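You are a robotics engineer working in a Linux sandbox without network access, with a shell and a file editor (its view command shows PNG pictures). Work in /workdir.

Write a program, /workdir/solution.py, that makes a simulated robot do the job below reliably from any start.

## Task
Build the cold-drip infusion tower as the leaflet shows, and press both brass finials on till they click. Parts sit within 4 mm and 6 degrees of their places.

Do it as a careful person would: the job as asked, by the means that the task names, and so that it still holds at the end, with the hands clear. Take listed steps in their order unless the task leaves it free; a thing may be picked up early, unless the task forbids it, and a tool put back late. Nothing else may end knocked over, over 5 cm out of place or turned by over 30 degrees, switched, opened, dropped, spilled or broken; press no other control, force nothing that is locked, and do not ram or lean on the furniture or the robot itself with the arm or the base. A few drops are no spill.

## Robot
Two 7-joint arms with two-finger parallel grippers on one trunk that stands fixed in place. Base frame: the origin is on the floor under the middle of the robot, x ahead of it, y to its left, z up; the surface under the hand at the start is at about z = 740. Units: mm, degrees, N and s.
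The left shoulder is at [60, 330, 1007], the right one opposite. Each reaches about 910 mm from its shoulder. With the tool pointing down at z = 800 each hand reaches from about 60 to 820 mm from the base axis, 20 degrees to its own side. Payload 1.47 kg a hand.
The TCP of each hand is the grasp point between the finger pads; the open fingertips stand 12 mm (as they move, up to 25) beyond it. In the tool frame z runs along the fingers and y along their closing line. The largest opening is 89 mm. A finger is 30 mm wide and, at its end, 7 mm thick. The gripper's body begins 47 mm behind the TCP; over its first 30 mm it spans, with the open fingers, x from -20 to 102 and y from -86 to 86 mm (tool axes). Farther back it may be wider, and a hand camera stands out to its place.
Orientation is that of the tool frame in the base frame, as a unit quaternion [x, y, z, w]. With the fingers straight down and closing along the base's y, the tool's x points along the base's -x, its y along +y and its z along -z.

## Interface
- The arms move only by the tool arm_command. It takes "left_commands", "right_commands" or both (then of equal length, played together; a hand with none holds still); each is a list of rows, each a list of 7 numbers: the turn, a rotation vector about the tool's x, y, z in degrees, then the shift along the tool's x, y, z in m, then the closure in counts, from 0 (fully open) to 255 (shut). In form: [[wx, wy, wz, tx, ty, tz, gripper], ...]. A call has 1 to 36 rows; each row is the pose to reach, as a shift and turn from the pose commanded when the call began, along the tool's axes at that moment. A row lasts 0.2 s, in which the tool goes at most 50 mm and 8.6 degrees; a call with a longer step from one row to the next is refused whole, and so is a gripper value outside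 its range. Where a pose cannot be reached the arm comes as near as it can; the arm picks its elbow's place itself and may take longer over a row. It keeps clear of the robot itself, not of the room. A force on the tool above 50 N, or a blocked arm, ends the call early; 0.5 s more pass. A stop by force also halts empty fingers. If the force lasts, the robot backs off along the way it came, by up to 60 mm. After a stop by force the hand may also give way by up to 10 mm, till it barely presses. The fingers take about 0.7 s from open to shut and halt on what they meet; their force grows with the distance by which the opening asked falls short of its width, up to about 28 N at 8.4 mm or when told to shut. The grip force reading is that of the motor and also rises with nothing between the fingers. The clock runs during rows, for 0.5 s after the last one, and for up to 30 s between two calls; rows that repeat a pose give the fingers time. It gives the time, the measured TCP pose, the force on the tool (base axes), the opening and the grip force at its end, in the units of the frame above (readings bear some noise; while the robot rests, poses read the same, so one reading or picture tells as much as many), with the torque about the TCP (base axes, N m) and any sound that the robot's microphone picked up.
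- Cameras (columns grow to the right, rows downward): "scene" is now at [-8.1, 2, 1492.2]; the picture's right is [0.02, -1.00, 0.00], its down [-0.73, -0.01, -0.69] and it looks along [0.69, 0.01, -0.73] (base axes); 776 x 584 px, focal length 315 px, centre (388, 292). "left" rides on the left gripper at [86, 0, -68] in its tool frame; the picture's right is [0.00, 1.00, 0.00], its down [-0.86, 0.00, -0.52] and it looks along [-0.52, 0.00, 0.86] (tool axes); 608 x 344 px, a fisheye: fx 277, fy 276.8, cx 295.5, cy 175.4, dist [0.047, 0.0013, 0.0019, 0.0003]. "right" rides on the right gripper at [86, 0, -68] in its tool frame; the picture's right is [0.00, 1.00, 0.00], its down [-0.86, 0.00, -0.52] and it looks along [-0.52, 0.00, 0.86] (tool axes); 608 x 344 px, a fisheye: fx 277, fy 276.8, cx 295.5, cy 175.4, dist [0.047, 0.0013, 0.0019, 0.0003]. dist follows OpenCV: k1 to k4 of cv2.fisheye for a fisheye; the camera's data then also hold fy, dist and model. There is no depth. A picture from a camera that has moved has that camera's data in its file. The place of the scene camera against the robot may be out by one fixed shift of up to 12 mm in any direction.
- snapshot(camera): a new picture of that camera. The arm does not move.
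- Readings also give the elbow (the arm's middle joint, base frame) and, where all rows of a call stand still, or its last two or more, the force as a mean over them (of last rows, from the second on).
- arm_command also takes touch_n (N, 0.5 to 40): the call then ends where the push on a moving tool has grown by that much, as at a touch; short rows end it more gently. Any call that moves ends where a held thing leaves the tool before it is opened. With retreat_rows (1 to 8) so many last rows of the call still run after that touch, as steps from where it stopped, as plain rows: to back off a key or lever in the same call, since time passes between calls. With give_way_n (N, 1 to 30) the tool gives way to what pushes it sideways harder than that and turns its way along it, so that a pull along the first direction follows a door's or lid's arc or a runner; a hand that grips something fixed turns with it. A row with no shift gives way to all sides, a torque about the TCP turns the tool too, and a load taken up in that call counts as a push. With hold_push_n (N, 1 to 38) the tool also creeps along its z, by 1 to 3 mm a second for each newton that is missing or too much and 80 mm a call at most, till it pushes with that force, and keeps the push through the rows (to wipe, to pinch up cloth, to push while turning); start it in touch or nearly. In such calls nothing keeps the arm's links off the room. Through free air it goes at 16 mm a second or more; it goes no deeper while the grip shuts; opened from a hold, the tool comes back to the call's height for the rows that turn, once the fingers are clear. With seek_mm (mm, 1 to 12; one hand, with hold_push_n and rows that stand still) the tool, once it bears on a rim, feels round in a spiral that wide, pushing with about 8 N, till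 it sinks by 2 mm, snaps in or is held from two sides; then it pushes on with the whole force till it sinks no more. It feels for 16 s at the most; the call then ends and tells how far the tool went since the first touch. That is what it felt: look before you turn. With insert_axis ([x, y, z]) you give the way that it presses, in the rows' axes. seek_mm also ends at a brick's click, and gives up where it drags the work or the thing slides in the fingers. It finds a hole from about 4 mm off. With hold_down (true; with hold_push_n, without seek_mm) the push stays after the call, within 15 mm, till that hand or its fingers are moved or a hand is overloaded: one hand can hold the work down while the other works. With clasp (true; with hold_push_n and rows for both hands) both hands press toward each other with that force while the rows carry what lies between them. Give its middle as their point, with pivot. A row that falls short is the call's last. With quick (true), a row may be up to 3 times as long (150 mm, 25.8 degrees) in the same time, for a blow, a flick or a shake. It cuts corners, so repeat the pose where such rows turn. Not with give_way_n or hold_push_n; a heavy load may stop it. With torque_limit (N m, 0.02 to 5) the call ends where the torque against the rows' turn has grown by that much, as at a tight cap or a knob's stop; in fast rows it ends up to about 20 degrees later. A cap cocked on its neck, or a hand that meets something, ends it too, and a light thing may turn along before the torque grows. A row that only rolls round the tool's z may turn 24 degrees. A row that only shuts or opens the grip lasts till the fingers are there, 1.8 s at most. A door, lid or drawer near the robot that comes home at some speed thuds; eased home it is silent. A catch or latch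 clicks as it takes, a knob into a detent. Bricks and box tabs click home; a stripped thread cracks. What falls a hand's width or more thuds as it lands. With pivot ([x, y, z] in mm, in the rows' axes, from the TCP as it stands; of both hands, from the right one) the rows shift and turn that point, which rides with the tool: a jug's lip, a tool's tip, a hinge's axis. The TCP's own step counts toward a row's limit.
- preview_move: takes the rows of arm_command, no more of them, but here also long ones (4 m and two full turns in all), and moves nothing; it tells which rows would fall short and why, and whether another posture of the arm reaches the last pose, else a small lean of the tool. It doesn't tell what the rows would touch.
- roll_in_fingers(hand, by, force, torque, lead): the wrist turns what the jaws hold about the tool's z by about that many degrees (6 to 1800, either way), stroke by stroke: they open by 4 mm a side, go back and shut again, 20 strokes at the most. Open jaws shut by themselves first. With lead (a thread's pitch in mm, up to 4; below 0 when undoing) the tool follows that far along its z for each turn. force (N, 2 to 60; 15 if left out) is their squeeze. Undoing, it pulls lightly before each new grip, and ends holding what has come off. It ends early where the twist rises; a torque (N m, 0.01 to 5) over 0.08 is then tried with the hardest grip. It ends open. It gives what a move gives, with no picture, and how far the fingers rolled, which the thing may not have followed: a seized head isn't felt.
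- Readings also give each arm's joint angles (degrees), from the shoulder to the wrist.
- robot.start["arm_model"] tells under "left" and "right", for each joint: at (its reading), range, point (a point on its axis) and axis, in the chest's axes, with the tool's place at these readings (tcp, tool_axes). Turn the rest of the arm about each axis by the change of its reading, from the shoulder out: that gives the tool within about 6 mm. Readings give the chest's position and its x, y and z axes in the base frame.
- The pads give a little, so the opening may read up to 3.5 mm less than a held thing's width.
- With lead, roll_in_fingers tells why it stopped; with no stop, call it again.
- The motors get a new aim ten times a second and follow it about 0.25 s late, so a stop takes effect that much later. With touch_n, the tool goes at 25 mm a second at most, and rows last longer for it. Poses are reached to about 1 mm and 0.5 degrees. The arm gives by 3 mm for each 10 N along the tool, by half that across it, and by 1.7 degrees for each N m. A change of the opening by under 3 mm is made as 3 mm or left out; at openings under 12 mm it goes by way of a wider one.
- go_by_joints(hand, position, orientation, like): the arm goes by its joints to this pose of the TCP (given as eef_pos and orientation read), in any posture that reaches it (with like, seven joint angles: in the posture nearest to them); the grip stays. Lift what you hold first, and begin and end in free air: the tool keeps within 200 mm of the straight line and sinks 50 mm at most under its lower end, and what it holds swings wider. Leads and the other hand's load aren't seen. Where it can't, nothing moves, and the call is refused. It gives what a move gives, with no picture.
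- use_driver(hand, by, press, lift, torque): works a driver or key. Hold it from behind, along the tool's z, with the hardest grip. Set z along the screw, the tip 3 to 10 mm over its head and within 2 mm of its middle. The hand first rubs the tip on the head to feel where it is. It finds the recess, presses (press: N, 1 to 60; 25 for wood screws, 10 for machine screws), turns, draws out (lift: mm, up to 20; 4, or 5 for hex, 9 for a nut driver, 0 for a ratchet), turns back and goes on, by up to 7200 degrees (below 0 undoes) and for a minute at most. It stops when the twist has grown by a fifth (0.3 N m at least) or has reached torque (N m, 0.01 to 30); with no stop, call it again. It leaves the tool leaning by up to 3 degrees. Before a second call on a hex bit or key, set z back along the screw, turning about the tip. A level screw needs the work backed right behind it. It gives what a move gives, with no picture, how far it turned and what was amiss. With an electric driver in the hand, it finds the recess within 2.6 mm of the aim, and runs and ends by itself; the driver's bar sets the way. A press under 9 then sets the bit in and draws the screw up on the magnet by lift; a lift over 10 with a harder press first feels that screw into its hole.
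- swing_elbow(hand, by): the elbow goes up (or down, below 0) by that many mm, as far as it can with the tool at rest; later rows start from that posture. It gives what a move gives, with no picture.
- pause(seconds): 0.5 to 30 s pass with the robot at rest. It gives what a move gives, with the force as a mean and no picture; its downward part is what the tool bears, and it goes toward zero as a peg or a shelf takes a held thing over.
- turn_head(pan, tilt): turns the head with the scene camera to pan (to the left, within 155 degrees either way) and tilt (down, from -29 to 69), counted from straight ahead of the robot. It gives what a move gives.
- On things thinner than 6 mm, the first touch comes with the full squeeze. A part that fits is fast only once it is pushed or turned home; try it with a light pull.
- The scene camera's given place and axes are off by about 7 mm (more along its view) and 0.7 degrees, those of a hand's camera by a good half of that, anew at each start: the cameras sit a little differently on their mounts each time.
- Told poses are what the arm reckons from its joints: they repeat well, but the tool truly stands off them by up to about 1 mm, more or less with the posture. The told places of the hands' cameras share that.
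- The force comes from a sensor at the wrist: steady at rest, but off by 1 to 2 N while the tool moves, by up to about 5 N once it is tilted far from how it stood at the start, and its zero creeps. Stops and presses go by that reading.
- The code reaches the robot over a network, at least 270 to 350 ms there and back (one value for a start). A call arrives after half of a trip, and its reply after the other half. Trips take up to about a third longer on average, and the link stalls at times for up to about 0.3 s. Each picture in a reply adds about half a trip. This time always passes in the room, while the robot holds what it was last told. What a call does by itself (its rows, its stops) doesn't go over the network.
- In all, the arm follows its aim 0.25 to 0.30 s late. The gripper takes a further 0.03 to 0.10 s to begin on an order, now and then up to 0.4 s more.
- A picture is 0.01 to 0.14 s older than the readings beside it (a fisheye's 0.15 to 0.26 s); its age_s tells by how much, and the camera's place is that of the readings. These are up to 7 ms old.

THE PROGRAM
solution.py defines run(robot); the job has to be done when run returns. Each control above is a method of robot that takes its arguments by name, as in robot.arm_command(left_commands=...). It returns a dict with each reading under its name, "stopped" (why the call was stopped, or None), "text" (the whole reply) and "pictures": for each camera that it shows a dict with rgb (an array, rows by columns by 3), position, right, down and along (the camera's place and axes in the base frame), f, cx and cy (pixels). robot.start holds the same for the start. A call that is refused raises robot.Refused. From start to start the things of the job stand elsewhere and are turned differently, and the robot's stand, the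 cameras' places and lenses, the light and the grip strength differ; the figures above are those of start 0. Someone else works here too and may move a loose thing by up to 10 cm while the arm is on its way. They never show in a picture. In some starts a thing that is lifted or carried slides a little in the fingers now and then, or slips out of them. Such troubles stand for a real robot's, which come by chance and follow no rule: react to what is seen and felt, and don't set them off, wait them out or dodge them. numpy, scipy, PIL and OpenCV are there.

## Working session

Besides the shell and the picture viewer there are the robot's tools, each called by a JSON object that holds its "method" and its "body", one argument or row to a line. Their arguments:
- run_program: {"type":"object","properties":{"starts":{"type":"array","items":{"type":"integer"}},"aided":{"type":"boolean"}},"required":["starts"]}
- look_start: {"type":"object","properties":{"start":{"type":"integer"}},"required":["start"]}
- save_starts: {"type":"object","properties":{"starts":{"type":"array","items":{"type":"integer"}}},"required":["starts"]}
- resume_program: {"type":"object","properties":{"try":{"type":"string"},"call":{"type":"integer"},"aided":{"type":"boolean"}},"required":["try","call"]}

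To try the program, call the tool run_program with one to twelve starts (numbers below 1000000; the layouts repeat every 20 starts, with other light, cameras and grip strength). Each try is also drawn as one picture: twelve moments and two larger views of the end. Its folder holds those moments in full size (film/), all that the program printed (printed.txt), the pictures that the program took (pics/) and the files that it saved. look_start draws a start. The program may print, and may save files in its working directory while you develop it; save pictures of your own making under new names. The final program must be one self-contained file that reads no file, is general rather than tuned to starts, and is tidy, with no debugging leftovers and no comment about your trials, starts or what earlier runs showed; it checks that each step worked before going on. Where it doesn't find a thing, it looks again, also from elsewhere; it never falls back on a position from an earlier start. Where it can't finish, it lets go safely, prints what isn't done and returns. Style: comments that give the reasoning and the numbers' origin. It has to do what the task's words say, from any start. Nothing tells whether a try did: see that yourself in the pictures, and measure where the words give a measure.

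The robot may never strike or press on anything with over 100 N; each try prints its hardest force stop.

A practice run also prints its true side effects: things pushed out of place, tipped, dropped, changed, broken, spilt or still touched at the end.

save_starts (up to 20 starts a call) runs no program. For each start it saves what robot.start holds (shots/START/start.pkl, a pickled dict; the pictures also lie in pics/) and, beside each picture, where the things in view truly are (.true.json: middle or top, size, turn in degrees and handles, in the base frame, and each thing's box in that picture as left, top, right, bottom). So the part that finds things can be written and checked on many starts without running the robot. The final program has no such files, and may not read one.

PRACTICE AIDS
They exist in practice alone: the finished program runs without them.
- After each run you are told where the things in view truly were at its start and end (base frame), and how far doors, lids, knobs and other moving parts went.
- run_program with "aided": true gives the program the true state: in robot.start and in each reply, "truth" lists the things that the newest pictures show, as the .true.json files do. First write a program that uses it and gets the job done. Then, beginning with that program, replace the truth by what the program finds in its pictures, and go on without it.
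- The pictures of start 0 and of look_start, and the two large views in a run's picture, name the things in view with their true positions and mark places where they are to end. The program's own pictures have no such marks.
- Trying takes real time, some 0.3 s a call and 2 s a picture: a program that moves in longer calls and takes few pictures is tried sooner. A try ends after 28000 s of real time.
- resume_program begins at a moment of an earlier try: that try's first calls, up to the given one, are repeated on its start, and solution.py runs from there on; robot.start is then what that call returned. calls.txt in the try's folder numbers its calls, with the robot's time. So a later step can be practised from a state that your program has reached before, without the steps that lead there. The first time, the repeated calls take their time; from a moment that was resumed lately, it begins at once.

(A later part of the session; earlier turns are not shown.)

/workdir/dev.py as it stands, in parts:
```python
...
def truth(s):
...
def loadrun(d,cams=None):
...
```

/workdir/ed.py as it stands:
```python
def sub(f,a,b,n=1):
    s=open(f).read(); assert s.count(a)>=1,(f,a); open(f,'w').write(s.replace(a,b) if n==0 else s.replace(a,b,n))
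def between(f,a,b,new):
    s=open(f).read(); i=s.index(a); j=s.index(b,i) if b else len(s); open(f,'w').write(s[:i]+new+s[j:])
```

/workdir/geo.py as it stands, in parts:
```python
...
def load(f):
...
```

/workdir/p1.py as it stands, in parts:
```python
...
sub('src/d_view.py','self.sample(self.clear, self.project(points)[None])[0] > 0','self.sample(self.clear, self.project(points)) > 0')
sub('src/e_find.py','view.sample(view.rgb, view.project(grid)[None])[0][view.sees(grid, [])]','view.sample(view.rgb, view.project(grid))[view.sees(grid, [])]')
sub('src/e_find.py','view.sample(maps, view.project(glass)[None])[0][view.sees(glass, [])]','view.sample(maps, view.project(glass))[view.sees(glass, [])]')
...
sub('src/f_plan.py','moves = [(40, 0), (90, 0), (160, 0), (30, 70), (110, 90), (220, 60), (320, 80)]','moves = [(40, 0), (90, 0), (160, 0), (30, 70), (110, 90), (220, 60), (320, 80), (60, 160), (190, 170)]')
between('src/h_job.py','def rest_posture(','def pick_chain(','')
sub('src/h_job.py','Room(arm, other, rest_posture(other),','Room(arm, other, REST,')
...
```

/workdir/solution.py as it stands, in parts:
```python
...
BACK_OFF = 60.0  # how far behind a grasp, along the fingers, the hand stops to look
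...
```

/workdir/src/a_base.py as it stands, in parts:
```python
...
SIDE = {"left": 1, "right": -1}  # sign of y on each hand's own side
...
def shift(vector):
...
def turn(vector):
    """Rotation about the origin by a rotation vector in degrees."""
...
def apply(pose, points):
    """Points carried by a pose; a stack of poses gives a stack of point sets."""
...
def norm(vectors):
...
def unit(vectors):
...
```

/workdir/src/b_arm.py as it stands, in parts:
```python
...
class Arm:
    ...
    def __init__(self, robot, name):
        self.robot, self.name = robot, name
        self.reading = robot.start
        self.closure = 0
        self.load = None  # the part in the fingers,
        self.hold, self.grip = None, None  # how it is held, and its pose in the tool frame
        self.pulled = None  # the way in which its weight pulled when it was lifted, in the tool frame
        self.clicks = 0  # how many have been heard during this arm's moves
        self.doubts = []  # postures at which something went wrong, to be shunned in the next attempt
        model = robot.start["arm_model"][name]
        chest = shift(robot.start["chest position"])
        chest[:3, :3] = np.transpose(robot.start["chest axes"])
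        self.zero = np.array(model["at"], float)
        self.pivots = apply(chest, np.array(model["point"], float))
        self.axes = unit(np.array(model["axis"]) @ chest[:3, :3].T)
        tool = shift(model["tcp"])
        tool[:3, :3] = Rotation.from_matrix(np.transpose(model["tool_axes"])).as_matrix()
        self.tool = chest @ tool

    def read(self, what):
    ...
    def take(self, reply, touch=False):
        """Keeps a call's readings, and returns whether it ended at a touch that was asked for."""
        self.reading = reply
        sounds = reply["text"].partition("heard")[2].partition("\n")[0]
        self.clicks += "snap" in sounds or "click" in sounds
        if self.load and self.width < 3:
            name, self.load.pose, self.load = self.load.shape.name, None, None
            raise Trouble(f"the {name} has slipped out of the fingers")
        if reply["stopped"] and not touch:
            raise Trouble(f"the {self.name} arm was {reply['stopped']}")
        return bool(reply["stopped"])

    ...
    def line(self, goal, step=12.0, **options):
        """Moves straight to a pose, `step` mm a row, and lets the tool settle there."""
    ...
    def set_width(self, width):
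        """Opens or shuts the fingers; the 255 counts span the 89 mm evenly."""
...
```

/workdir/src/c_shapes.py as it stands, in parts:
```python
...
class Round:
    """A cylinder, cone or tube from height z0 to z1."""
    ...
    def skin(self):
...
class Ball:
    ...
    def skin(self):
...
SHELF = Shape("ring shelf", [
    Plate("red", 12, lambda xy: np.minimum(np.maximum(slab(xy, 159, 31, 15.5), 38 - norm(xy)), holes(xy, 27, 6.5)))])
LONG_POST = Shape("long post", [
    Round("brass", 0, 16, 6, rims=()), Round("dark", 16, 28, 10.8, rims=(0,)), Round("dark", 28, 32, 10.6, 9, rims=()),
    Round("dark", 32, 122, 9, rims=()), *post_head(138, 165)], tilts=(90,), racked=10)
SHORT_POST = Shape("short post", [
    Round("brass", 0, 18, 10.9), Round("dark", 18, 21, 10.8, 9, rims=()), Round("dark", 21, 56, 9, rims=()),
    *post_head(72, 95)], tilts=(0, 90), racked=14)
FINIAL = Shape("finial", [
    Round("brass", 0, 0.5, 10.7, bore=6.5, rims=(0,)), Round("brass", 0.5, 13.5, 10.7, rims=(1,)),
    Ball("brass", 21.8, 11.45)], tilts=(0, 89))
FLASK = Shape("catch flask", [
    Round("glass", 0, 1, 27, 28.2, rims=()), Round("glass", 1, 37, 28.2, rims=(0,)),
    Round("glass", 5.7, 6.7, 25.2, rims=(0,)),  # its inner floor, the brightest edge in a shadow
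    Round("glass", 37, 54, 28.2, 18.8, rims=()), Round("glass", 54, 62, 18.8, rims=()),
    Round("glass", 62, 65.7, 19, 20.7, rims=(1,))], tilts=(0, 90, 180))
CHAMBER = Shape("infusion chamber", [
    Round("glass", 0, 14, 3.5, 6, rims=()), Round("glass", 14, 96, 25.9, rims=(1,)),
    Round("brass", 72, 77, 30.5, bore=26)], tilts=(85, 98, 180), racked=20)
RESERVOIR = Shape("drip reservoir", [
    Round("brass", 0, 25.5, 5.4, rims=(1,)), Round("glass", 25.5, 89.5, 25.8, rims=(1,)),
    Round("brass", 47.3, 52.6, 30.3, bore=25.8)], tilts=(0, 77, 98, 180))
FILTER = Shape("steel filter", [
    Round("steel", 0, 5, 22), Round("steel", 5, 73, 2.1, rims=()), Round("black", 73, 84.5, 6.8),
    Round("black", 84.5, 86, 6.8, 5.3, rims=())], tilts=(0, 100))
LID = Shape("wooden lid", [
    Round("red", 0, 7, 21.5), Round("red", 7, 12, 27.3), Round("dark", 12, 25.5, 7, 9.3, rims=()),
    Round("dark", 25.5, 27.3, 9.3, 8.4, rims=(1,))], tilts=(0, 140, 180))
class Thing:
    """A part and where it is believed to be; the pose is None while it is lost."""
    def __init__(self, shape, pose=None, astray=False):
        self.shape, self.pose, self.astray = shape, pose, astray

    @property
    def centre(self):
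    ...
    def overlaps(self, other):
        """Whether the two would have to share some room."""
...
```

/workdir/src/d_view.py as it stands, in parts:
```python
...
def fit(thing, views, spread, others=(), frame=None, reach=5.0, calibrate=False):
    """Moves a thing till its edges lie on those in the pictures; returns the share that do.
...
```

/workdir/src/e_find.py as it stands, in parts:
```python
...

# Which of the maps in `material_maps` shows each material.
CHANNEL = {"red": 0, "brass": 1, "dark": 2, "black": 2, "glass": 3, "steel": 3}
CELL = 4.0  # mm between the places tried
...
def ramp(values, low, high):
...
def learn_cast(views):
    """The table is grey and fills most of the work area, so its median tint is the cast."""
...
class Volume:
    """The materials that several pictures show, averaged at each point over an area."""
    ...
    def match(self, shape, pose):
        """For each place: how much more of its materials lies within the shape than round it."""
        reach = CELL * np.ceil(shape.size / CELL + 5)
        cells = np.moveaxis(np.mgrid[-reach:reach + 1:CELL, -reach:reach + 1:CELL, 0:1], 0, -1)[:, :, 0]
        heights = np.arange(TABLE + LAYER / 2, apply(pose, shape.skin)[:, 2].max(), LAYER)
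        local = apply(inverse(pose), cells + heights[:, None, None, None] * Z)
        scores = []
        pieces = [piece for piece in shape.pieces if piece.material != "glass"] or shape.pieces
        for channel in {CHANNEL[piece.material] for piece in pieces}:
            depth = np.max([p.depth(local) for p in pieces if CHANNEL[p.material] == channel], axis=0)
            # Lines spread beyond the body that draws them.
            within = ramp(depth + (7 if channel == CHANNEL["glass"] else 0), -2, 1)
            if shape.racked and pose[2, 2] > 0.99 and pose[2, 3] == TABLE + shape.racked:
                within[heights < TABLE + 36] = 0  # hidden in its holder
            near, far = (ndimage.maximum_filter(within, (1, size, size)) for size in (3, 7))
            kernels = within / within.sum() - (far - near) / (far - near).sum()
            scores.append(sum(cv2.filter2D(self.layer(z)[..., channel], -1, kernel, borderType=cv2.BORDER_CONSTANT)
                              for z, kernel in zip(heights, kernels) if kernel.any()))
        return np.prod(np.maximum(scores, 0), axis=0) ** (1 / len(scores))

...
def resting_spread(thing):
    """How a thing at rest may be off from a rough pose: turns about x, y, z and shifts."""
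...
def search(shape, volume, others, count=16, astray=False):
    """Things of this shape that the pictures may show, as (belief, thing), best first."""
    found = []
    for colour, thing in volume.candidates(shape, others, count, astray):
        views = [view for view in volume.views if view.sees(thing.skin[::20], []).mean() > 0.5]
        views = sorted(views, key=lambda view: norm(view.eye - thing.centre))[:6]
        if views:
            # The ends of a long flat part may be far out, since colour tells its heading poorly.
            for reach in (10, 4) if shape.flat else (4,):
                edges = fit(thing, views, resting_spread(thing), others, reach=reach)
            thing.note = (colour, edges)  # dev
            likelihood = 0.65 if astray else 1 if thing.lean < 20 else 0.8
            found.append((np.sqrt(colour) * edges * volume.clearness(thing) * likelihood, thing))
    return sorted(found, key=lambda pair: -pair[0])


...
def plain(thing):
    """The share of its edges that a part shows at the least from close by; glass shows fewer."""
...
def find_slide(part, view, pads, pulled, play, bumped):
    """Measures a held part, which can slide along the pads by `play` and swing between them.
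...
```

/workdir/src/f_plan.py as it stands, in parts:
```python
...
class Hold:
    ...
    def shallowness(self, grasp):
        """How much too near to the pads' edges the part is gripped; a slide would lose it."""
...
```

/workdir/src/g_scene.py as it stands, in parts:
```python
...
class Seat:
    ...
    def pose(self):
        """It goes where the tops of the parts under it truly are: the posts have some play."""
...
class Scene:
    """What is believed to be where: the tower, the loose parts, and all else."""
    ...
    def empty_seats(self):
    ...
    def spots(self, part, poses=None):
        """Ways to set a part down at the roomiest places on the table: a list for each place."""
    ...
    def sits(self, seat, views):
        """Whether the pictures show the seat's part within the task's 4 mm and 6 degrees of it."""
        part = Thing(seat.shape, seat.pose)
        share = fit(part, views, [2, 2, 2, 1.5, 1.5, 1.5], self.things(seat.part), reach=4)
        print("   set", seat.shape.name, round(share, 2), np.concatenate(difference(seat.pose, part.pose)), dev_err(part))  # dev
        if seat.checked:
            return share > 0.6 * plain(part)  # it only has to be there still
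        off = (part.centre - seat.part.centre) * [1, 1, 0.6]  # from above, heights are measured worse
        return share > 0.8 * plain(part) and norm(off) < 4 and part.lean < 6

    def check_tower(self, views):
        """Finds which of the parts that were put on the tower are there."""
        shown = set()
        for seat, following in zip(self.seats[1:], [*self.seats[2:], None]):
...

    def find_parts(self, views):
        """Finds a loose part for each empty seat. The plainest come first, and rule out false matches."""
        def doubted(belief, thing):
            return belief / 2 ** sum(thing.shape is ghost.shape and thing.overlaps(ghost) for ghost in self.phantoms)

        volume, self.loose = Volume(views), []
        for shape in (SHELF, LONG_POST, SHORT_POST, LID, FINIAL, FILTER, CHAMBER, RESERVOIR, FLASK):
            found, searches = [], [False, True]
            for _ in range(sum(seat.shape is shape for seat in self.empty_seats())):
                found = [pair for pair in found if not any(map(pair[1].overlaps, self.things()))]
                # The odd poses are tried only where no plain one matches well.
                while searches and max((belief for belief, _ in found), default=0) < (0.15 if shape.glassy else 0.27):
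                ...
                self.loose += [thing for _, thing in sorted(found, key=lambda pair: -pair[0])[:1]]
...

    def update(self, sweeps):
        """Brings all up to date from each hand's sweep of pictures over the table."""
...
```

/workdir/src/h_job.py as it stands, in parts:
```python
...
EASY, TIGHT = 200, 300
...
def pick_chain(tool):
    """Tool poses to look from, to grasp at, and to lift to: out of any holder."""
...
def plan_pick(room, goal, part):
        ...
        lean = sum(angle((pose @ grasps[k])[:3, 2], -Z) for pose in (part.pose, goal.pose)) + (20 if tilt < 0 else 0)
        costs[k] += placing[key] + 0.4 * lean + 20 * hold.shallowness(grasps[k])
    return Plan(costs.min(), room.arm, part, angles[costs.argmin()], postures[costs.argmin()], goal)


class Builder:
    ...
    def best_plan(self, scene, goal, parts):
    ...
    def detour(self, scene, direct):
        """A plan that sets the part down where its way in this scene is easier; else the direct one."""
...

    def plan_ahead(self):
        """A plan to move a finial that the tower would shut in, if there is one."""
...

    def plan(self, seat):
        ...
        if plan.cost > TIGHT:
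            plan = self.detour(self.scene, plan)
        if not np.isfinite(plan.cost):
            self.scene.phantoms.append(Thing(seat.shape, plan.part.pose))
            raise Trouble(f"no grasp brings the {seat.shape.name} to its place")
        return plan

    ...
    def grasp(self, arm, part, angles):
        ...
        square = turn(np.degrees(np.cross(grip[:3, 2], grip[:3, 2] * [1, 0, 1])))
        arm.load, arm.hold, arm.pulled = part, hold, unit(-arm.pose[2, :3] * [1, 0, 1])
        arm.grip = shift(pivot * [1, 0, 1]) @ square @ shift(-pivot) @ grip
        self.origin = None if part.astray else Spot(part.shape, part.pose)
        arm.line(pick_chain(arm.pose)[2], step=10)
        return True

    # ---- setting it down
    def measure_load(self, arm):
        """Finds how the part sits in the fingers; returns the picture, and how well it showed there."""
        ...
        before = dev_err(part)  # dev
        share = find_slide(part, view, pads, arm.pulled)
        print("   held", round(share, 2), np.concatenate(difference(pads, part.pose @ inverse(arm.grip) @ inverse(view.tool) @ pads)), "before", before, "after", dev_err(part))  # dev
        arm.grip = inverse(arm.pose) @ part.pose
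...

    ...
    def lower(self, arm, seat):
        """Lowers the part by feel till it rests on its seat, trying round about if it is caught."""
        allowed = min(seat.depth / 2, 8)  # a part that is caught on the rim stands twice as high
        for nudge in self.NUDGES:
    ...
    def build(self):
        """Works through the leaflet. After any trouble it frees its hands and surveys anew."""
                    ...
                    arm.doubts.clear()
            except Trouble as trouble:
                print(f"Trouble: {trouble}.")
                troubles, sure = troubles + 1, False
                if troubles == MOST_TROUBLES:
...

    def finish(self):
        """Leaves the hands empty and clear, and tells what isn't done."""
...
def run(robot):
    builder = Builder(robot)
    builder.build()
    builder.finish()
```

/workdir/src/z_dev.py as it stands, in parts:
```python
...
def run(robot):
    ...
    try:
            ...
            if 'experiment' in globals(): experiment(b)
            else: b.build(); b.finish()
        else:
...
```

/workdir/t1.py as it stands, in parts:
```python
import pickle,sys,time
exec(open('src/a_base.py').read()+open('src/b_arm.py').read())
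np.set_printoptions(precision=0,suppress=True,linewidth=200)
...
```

```bash
cd /workdir && export OMP_NUM_THREADS=1 OPENBLAS_NUM_THREADS=1 && cat > p2.py <<'E'
from ed import *
# ---- the reservoir's valve is too small and shaded to show its colour
sub('src/c_shapes.py','Round("brass", 0, 25.5, 5.4, rims=(1,))','Round("valve", 0, 25.5, 5.4, rims=(1,))')
sub('src/e_find.py','''# Which of the maps in `material_maps` shows each material.
''','''# Which of the maps in `material_maps` shows each material. The reservoir's valve, in its shade, shows in none.
''')
sub('src/e_find.py','if piece.material != "glass"] or shape.pieces','if piece.material not in ("glass", "valve")] or shape.pieces')
# ---- arm
sub('src/b_arm.py','''        self.pulled = None  # the way in which its weight pulled when it was lifted, in the tool frame
''','''        self.pulled = None  # the way in which its weight pulled when it was lifted, in the tool frame
        self.bumped = False  # whether it has met something since then
''')
sub('src/b_arm.py','''        if reply["stopped"] and not touch:
            raise Trouble''','''        self.bumped |= bool(reply["stopped"])
        if reply["stopped"] and not touch:
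            if self.load:
                self.take(self.robot.pause(seconds=1), touch=True)  # if the load is gone, the fingers shut meanwhile
            raise Trouble''')
sub('src/c_shapes.py','''        self.shape, self.pose, self.astray = shape, pose, astray
''','''        self.shape, self.pose, self.astray = shape, pose, astray
        self.slides = 0  # how often it has slid in the fingers
''')
# ---- job
sub('src/h_job.py','''        arm.load, arm.hold, arm.pulled = part, hold, unit(-arm.pose[2, :3] * [1, 0, 1])
''','''        arm.load, arm.hold, arm.pulled, arm.bumped = part, hold, unit(-arm.pose[2, :3] * [1, 0, 1]), False
''')
sub('src/h_job.py','''        arm.line(pick_chain(arm.pose)[2], step=10)
        return True
''','''        return self.lift(arm, start)

    def lift(self, arm, start):
        """Lifts what has been gripped. If it slides far, it is put back, to be gripped anew."""
        part, low, rested, grip, width = arm.load, arm.pose, arm.load.pose, arm.grip, arm.width
        arm.line(pick_chain(low)[2], step=10)
        self.measure_load(arm)
        slid = norm(apply(arm.grip, arm.hold.height * Z) - apply(grip, arm.hold.height * Z))[0]
        part.slides += slid > 6 or abs(arm.width - width) > 2.5
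        if slid <= 6 and abs(arm.width - width) <= 2.5 or part.slides > 2:
            return True
        print("   SLID", round(slid, 1), arm.width, width)  # dev
        arm.line(low, step=2, touch_n=4)
        part.pose, arm.load = rested, None
        arm.set_width(arm.hold.approach)
        arm.line(arm.pose @ shift(-BACK_OFF * Z))
        return False
''')
sub('src/h_job.py','return self.lift(arm, start)','return self.lift(arm)')
sub('src/h_job.py','def lift(self, arm, start):','def lift(self, arm):')
sub('src/h_job.py','''        share = find_slide(part, view, pads, arm.pulled)
''','''        play = part.shape.height - arm.hold.height + arm.hold.depth
        share = find_slide(part, view, pads, arm.pulled, play, arm.bumped)
''')
sub('src/h_job.py','''allowed = min(seat.depth / 2, 8)''','''allowed = min(seat.depth / 2, 6)''')
sub('src/h_job.py','''        costs[k] += placing[key] + 0.4 * lean + 20 * hold.shallowness(grasps[k])
''','''        costs[k] += placing[key] + 0.4 * lean + 20 * hold.shallowness(grasps[k])
        costs[k] += 50 * (part.shape.glassy and abs(tilt - 46) < 12)  # it would be seen from its open end
''')
sub('src/h_job.py','''    def plan_ahead(self):''','''    def make_way(self, direct):
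        """A plan that takes away a loose part which hems in the wanted one; else the direct plan."""
        wanted = direct.part.centre
        near = [part for part in self.scene.loose if part.pose is not None and 0 < norm(part.centre - wanted) < 130]
        for part in sorted(near, key=lambda part: norm(part.centre - wanted)):
            standing = shift(part.centre * [-1, -1, 0]) @ part.pose
            for spot, in itertools.islice(self.scene.spots(part, [standing]), 6):
                if not spot.snug and norm(spot.pose[:3, 3] - wanted) > 160:
                    plan = self.best_plan(self.scene, spot, [part])
                    if plan.cost < TIGHT:
                        return plan
        return direct

    def plan_ahead(self):''')
sub('src/h_job.py','''            plan = self.detour(self.scene, plan)
        if not np.isfinite''','''            plan = self.detour(self.scene, plan)
        if plan.cost > TIGHT:
            plan = self.make_way(plan)
        if not np.isfinite''')
sub('src/h_job.py','''            except Trouble as trouble:
                print(f"Trouble: {trouble}.")
                troubles''','''            except (Trouble, self.robot.Refused) as trouble:
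                print(f"Trouble: {trouble}.")
                troubles''')
sub('src/h_job.py','''    builder.build()
    builder.finish()
''','''    try:
        builder.build()
    finally:
        builder.finish()
''')
# ---- scene
sub('src/g_scene.py','''        if seat.checked:
            return share > 0.6 * plain(part)  # it only has to be there still
        off = (part.centre - seat.part.centre) * [1, 1, 0.6]  # from above, heights are measured worse
        return share > 0.8 * plain(part) and norm(off) < 4 and part.lean < 6
''','''        if seat.checked:
            # It only has to be there still. Should the tower have come to lean, what it carries has gone along.
            if share > plain(part):
                seat.part.pose = part.pose
            return share > 0.6 * plain(part)
        off = (part.centre - seat.part.centre) * [1, 1, 0.6]  # from above, heights are measured worse
        return share > (0.35 if len(views) == 1 else 0.8 * plain(part)) and norm(off) < 4 and part.lean < 6
''')
between('src/g_scene.py','    def find_parts(self','    def update(self','''    def weighed(self, belief, thing):
        """A belief, halved for each time that the match proved false, and far from where parts were laid out."""
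        ghosts = sum(thing.shape is ghost.shape and thing.overlaps(ghost) for ghost in self.phantoms)
        outside = 0 if self.outline is None else -cv2.pointPolygonTest(self.outline, thing.centre[:2].tolist(), True)
        return belief / 2 ** (ghosts + ramp(outside, 80, 160))

    def perched(self, seat, views):
        """Ways in which a part may be caught askew on its seat, as (belief, thing)."""
        poses = [seat.pose @ shift(up * Z + seat.shape.centre) @ turn(yaw * Z) @ turn(tilt * Y) @ turn(-yaw * Z)
                 for up in (5, seat.depth / 2, seat.depth) for tilt in (8, 22) for yaw in range(0, 360, 60)]
        things = [Thing(seat.shape, pose @ shift(-seat.shape.centre), astray=True) for pose in poses]
        views = sorted(views, key=lambda view: norm(view.eye - things[0].centre))[:6]
        return [(fit(thing, views, resting_spread(thing), self.things(), reach=4) ** 2, thing) for thing in things]

    def find_parts(self, views):
        """Finds a loose part for each empty seat. The plainest come first, and rule out false matches."""
        volume, self.loose = Volume(views), []
        for shape in (SHELF, LONG_POST, SHORT_POST, LID, FINIAL, FILTER, CHAMBER, RESERVOIR, FLASK):
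            seats = [seat for seat in self.empty_seats() if seat.shape is shape]
            found = [pair for seat in seats if seat.filled and all(under.part for under in seat.on)
                     for pair in self.perched(seat, views)]
            good, searches = 0.15 if shape.glassy else 0.27, [False, True]  # what the real parts score at the least
            for _ in seats:
                found = [pair for pair in found if not any(map(pair[1].overlaps, self.loose))]
                # The odd poses are tried only where no plain one matches well.
                while searches and max((belief for belief, _ in found), default=0) < good:
                    found += [(self.weighed(*pair), pair[1]) for pair in search(shape, volume, self.things(), 16, searches.pop(0))]
                belief, thing = max(found, key=lambda pair: pair[0], default=(0, None))
                print("  survey", shape.name, [round(float(b), 2) for b in sorted([b for b, _ in found])[::-1][:3]], searches, thing and dev_err(thing))  # dev
                if belief > good / 2:
                    self.loose.append(thing)

''')
sub('src/z_dev.py','''            else: b.build(); b.finish()''','''            else: b.build(); b.finish()''')
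E
python3 p2.py && ./mk.sh && cat > t39.py <<'E'
# survey regression on the first survey of runs, with margins
exec(open('dev.py').read())
def dev_err(th):
    c=[t for t in TT if t.shape is th.shape]
    t=min(c,key=lambda t:norm(t.centre-th.centre)); return f'err{(th.centre-t.centre).round(1)} lean {th.lean:.0f}/{t.lean:.0f}'+(' <<<<<<' if norm(th.centre-t.centre)>5 or abs(th.lean-t.lean)>10 else '')
import builtins
for d in sys.argv[1:]:
    n=int(d.split('start')[1]); TT=truth(n); V,cams=loadrun(d); V=V[:14]; sw=[[v for v in V if v.hand==h] for h in SIDE]
    for o in sw: learn_cast(o)
    L=[]; print=lambda *a,**k:L.append(' '.join(map(str,a))); S=Scene(); t0=time.time()
    try: S.update(sw)
    except Trouble as e: L.append(str(e)+'<<<<')
    print=builtins.print
    print(d,round(time.time()-t0),'s',len(S.loose),'wall',S.wall,len(S.clutter),' '.join(l.split(' ',3)[3].split('] ')[0]+']' for l in L if 'reserv' in l or 'flask' in l or 'chamber' in l),'\n'.join(['']+[l for l in L if '<<<<' in l]),flush=True)
    pickle.dump((S.clutter,np.vstack([t.skin[::5] for t in S.things()])),open(f'v/clut{n}.pkl','wb'))
E
(python3 -u t39.py runs/023_start6* > v/o1.txt 2>&1 &  python3 -u t39.py runs/023_start7* > v/o2.txt 2>&1; wait); cat v/o1.txt v/o2.txt
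```

```text
1874 solution.py
runs/023_start60 31 s 13 wall 492.0 18070 infusion chamber [0.31, 0.1, 0.09] drip reservoir [0.26, 0.11, 0.08] catch flask [0.24, 0.08, 0.07] 
runs/023_start61 29 s 13 wall 542.0 19715 infusion chamber [0.35, 0.09, 0.09] drip reservoir [0.23, 0.1, 0.09] catch flask [0.26, 0.08, 0.07] 
runs/023_start62 28 s 13 wall 494.0 19211 infusion chamber [0.34, 0.11, 0.11] drip reservoir [0.23, 0.09, 0.08] catch flask [0.23, 0.1, 0.08] 
  survey finial [0.36, 0.34, 0.34] [True] err[-2.4 -4.4  5.5] lean 0/89 <<<<<<
runs/023_start63 30 s 13 wall 642.0 19273 infusion chamber [0.38, 0.09, 0.09] drip reservoir [0.3, 0.1, 0.08] catch flask [0.27, 0.12, 0.11] 
runs/023_start65 28 s 13 wall 496.0 21542 infusion chamber [0.44, 0.1, 0.1] drip reservoir [0.41, 0.08, 0.08] catch flask [0.26, 0.1, 0.09] 
runs/023_start66 29 s 13 wall 540.0 17682 infusion chamber [0.33, 0.09, 0.08] drip reservoir [0.28, 0.13, 0.08] catch flask [0.29, 0.1, 0.1] 
runs/023_start70 30 s 13 wall 594.0 23092 infusion chamber [0.38, 0.09, 0.08] drip reservoir [0.31, 0.07, 0.06] catch flask [0.22, 0.08, 0.07] 
runs/023_start72 26 s 13 wall 492.0 19523 infusion chamber [0.34, 0.14, 0.07] drip reservoir [0.28, 0.11, 0.1] catch flask [0.24, 0.09, 0.09] 
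runs/023_start73 27 s 13 wall 540.0 17608 infusion chamber [0.3, 0.1, 0.09] drip reservoir [0.27, 0.09, 0.07] catch flask [0.24, 0.08, 0.07] 
runs/023_start76 28 s 13 wall 494.0 19738 infusion chamber [0.34, 0.09, 0.09] drip reservoir [0.36, 0.08, 0.07] catch flask [0.2, 0.07, 0.07] 
runs/023_start77 27 s 13 wall 490.0 17448 infusion chamber [0.25, 0.11, 0.1] drip reservoir [0.34, 0.09, 0.09] catch flask [0.24, 0.09, 0.08] 
runs/023_start78 31 s 13 wall 494.0 18254 infusion chamber [0.28, 0.1, 0.09] drip reservoir [0.24, 0.1, 0.09] catch flask [0.2, 0.07, 0.05] 
```

```bash
cd /workdir && export OMP_NUM_THREADS=1 OPENBLAS_NUM_THREADS=1 && python3 - <<'E'
from ed import *
sub('src/e_find.py','''            likelihood = 0.65 if astray else 1 if thing.lean < 20 else 0.8
''','''            # A finial is mostly found lying, and all else standing.
            likelihood = 0.65 if astray else 1 if (thing.lean > 20) == (shape is FINIAL) else 0.8
''')
import pickle,numpy as np,cv2
ims=[]
for n in (77,76,70,60,63,78):
    C,T=pickle.load(open(f'v/clut{n}.pkl','rb'))
    im=np.full((800,1400,3),255,'u1')
    for P,c in ((C,None),(T,(255,0,0))):
        for p in P[np.argsort(P[:,2])]: cv2.circle(im,(int(680-p[1]),int(1000-p[0])),3,c or (0,160,int(min(255,(p[2]-740)*1.5))),-1)
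    cv2.putText(im,str(n),(20,60),0,2,(0,0,0),3); cv2.rectangle(im,(0,0),(1399,799),(0,0,0),2)
    ims.append(cv2.resize(im,None,fx=.5,fy=.5,interpolation=cv2.INTER_AREA))
cv2.imwrite('v/a.png',np.vstack([np.hstack(ims[i:i+2]) for i in (0,2,4)]))
E
```

```text
(no output)
```

```bash
cd /workdir && cat mk.sh && ./mk.sh && wc -l src/*.py
```

```text
#!/bin/bash
# mk.sh -> dev build ; mk.sh final -> clean build
cd /workdir
if [ "$1" = final ]; then cat src/[a-y]_*.py | grep -v '# dev$' | cat -s > solution.py
else cat src/[a-z]_*.py > solution.py; fi
python3 -m py_compile solution.py && wc -l solution.py
1875 solution.py
   83 src/a_base.py
  183 src/b_arm.py
  223 src/c_shapes.py
  167 src/d_view.py
  251 src/e_find.py
  187 src/f_plan.py
  230 src/g_scene.py
  475 src/h_job.py
   76 src/z_dev.py
 1875 total
```

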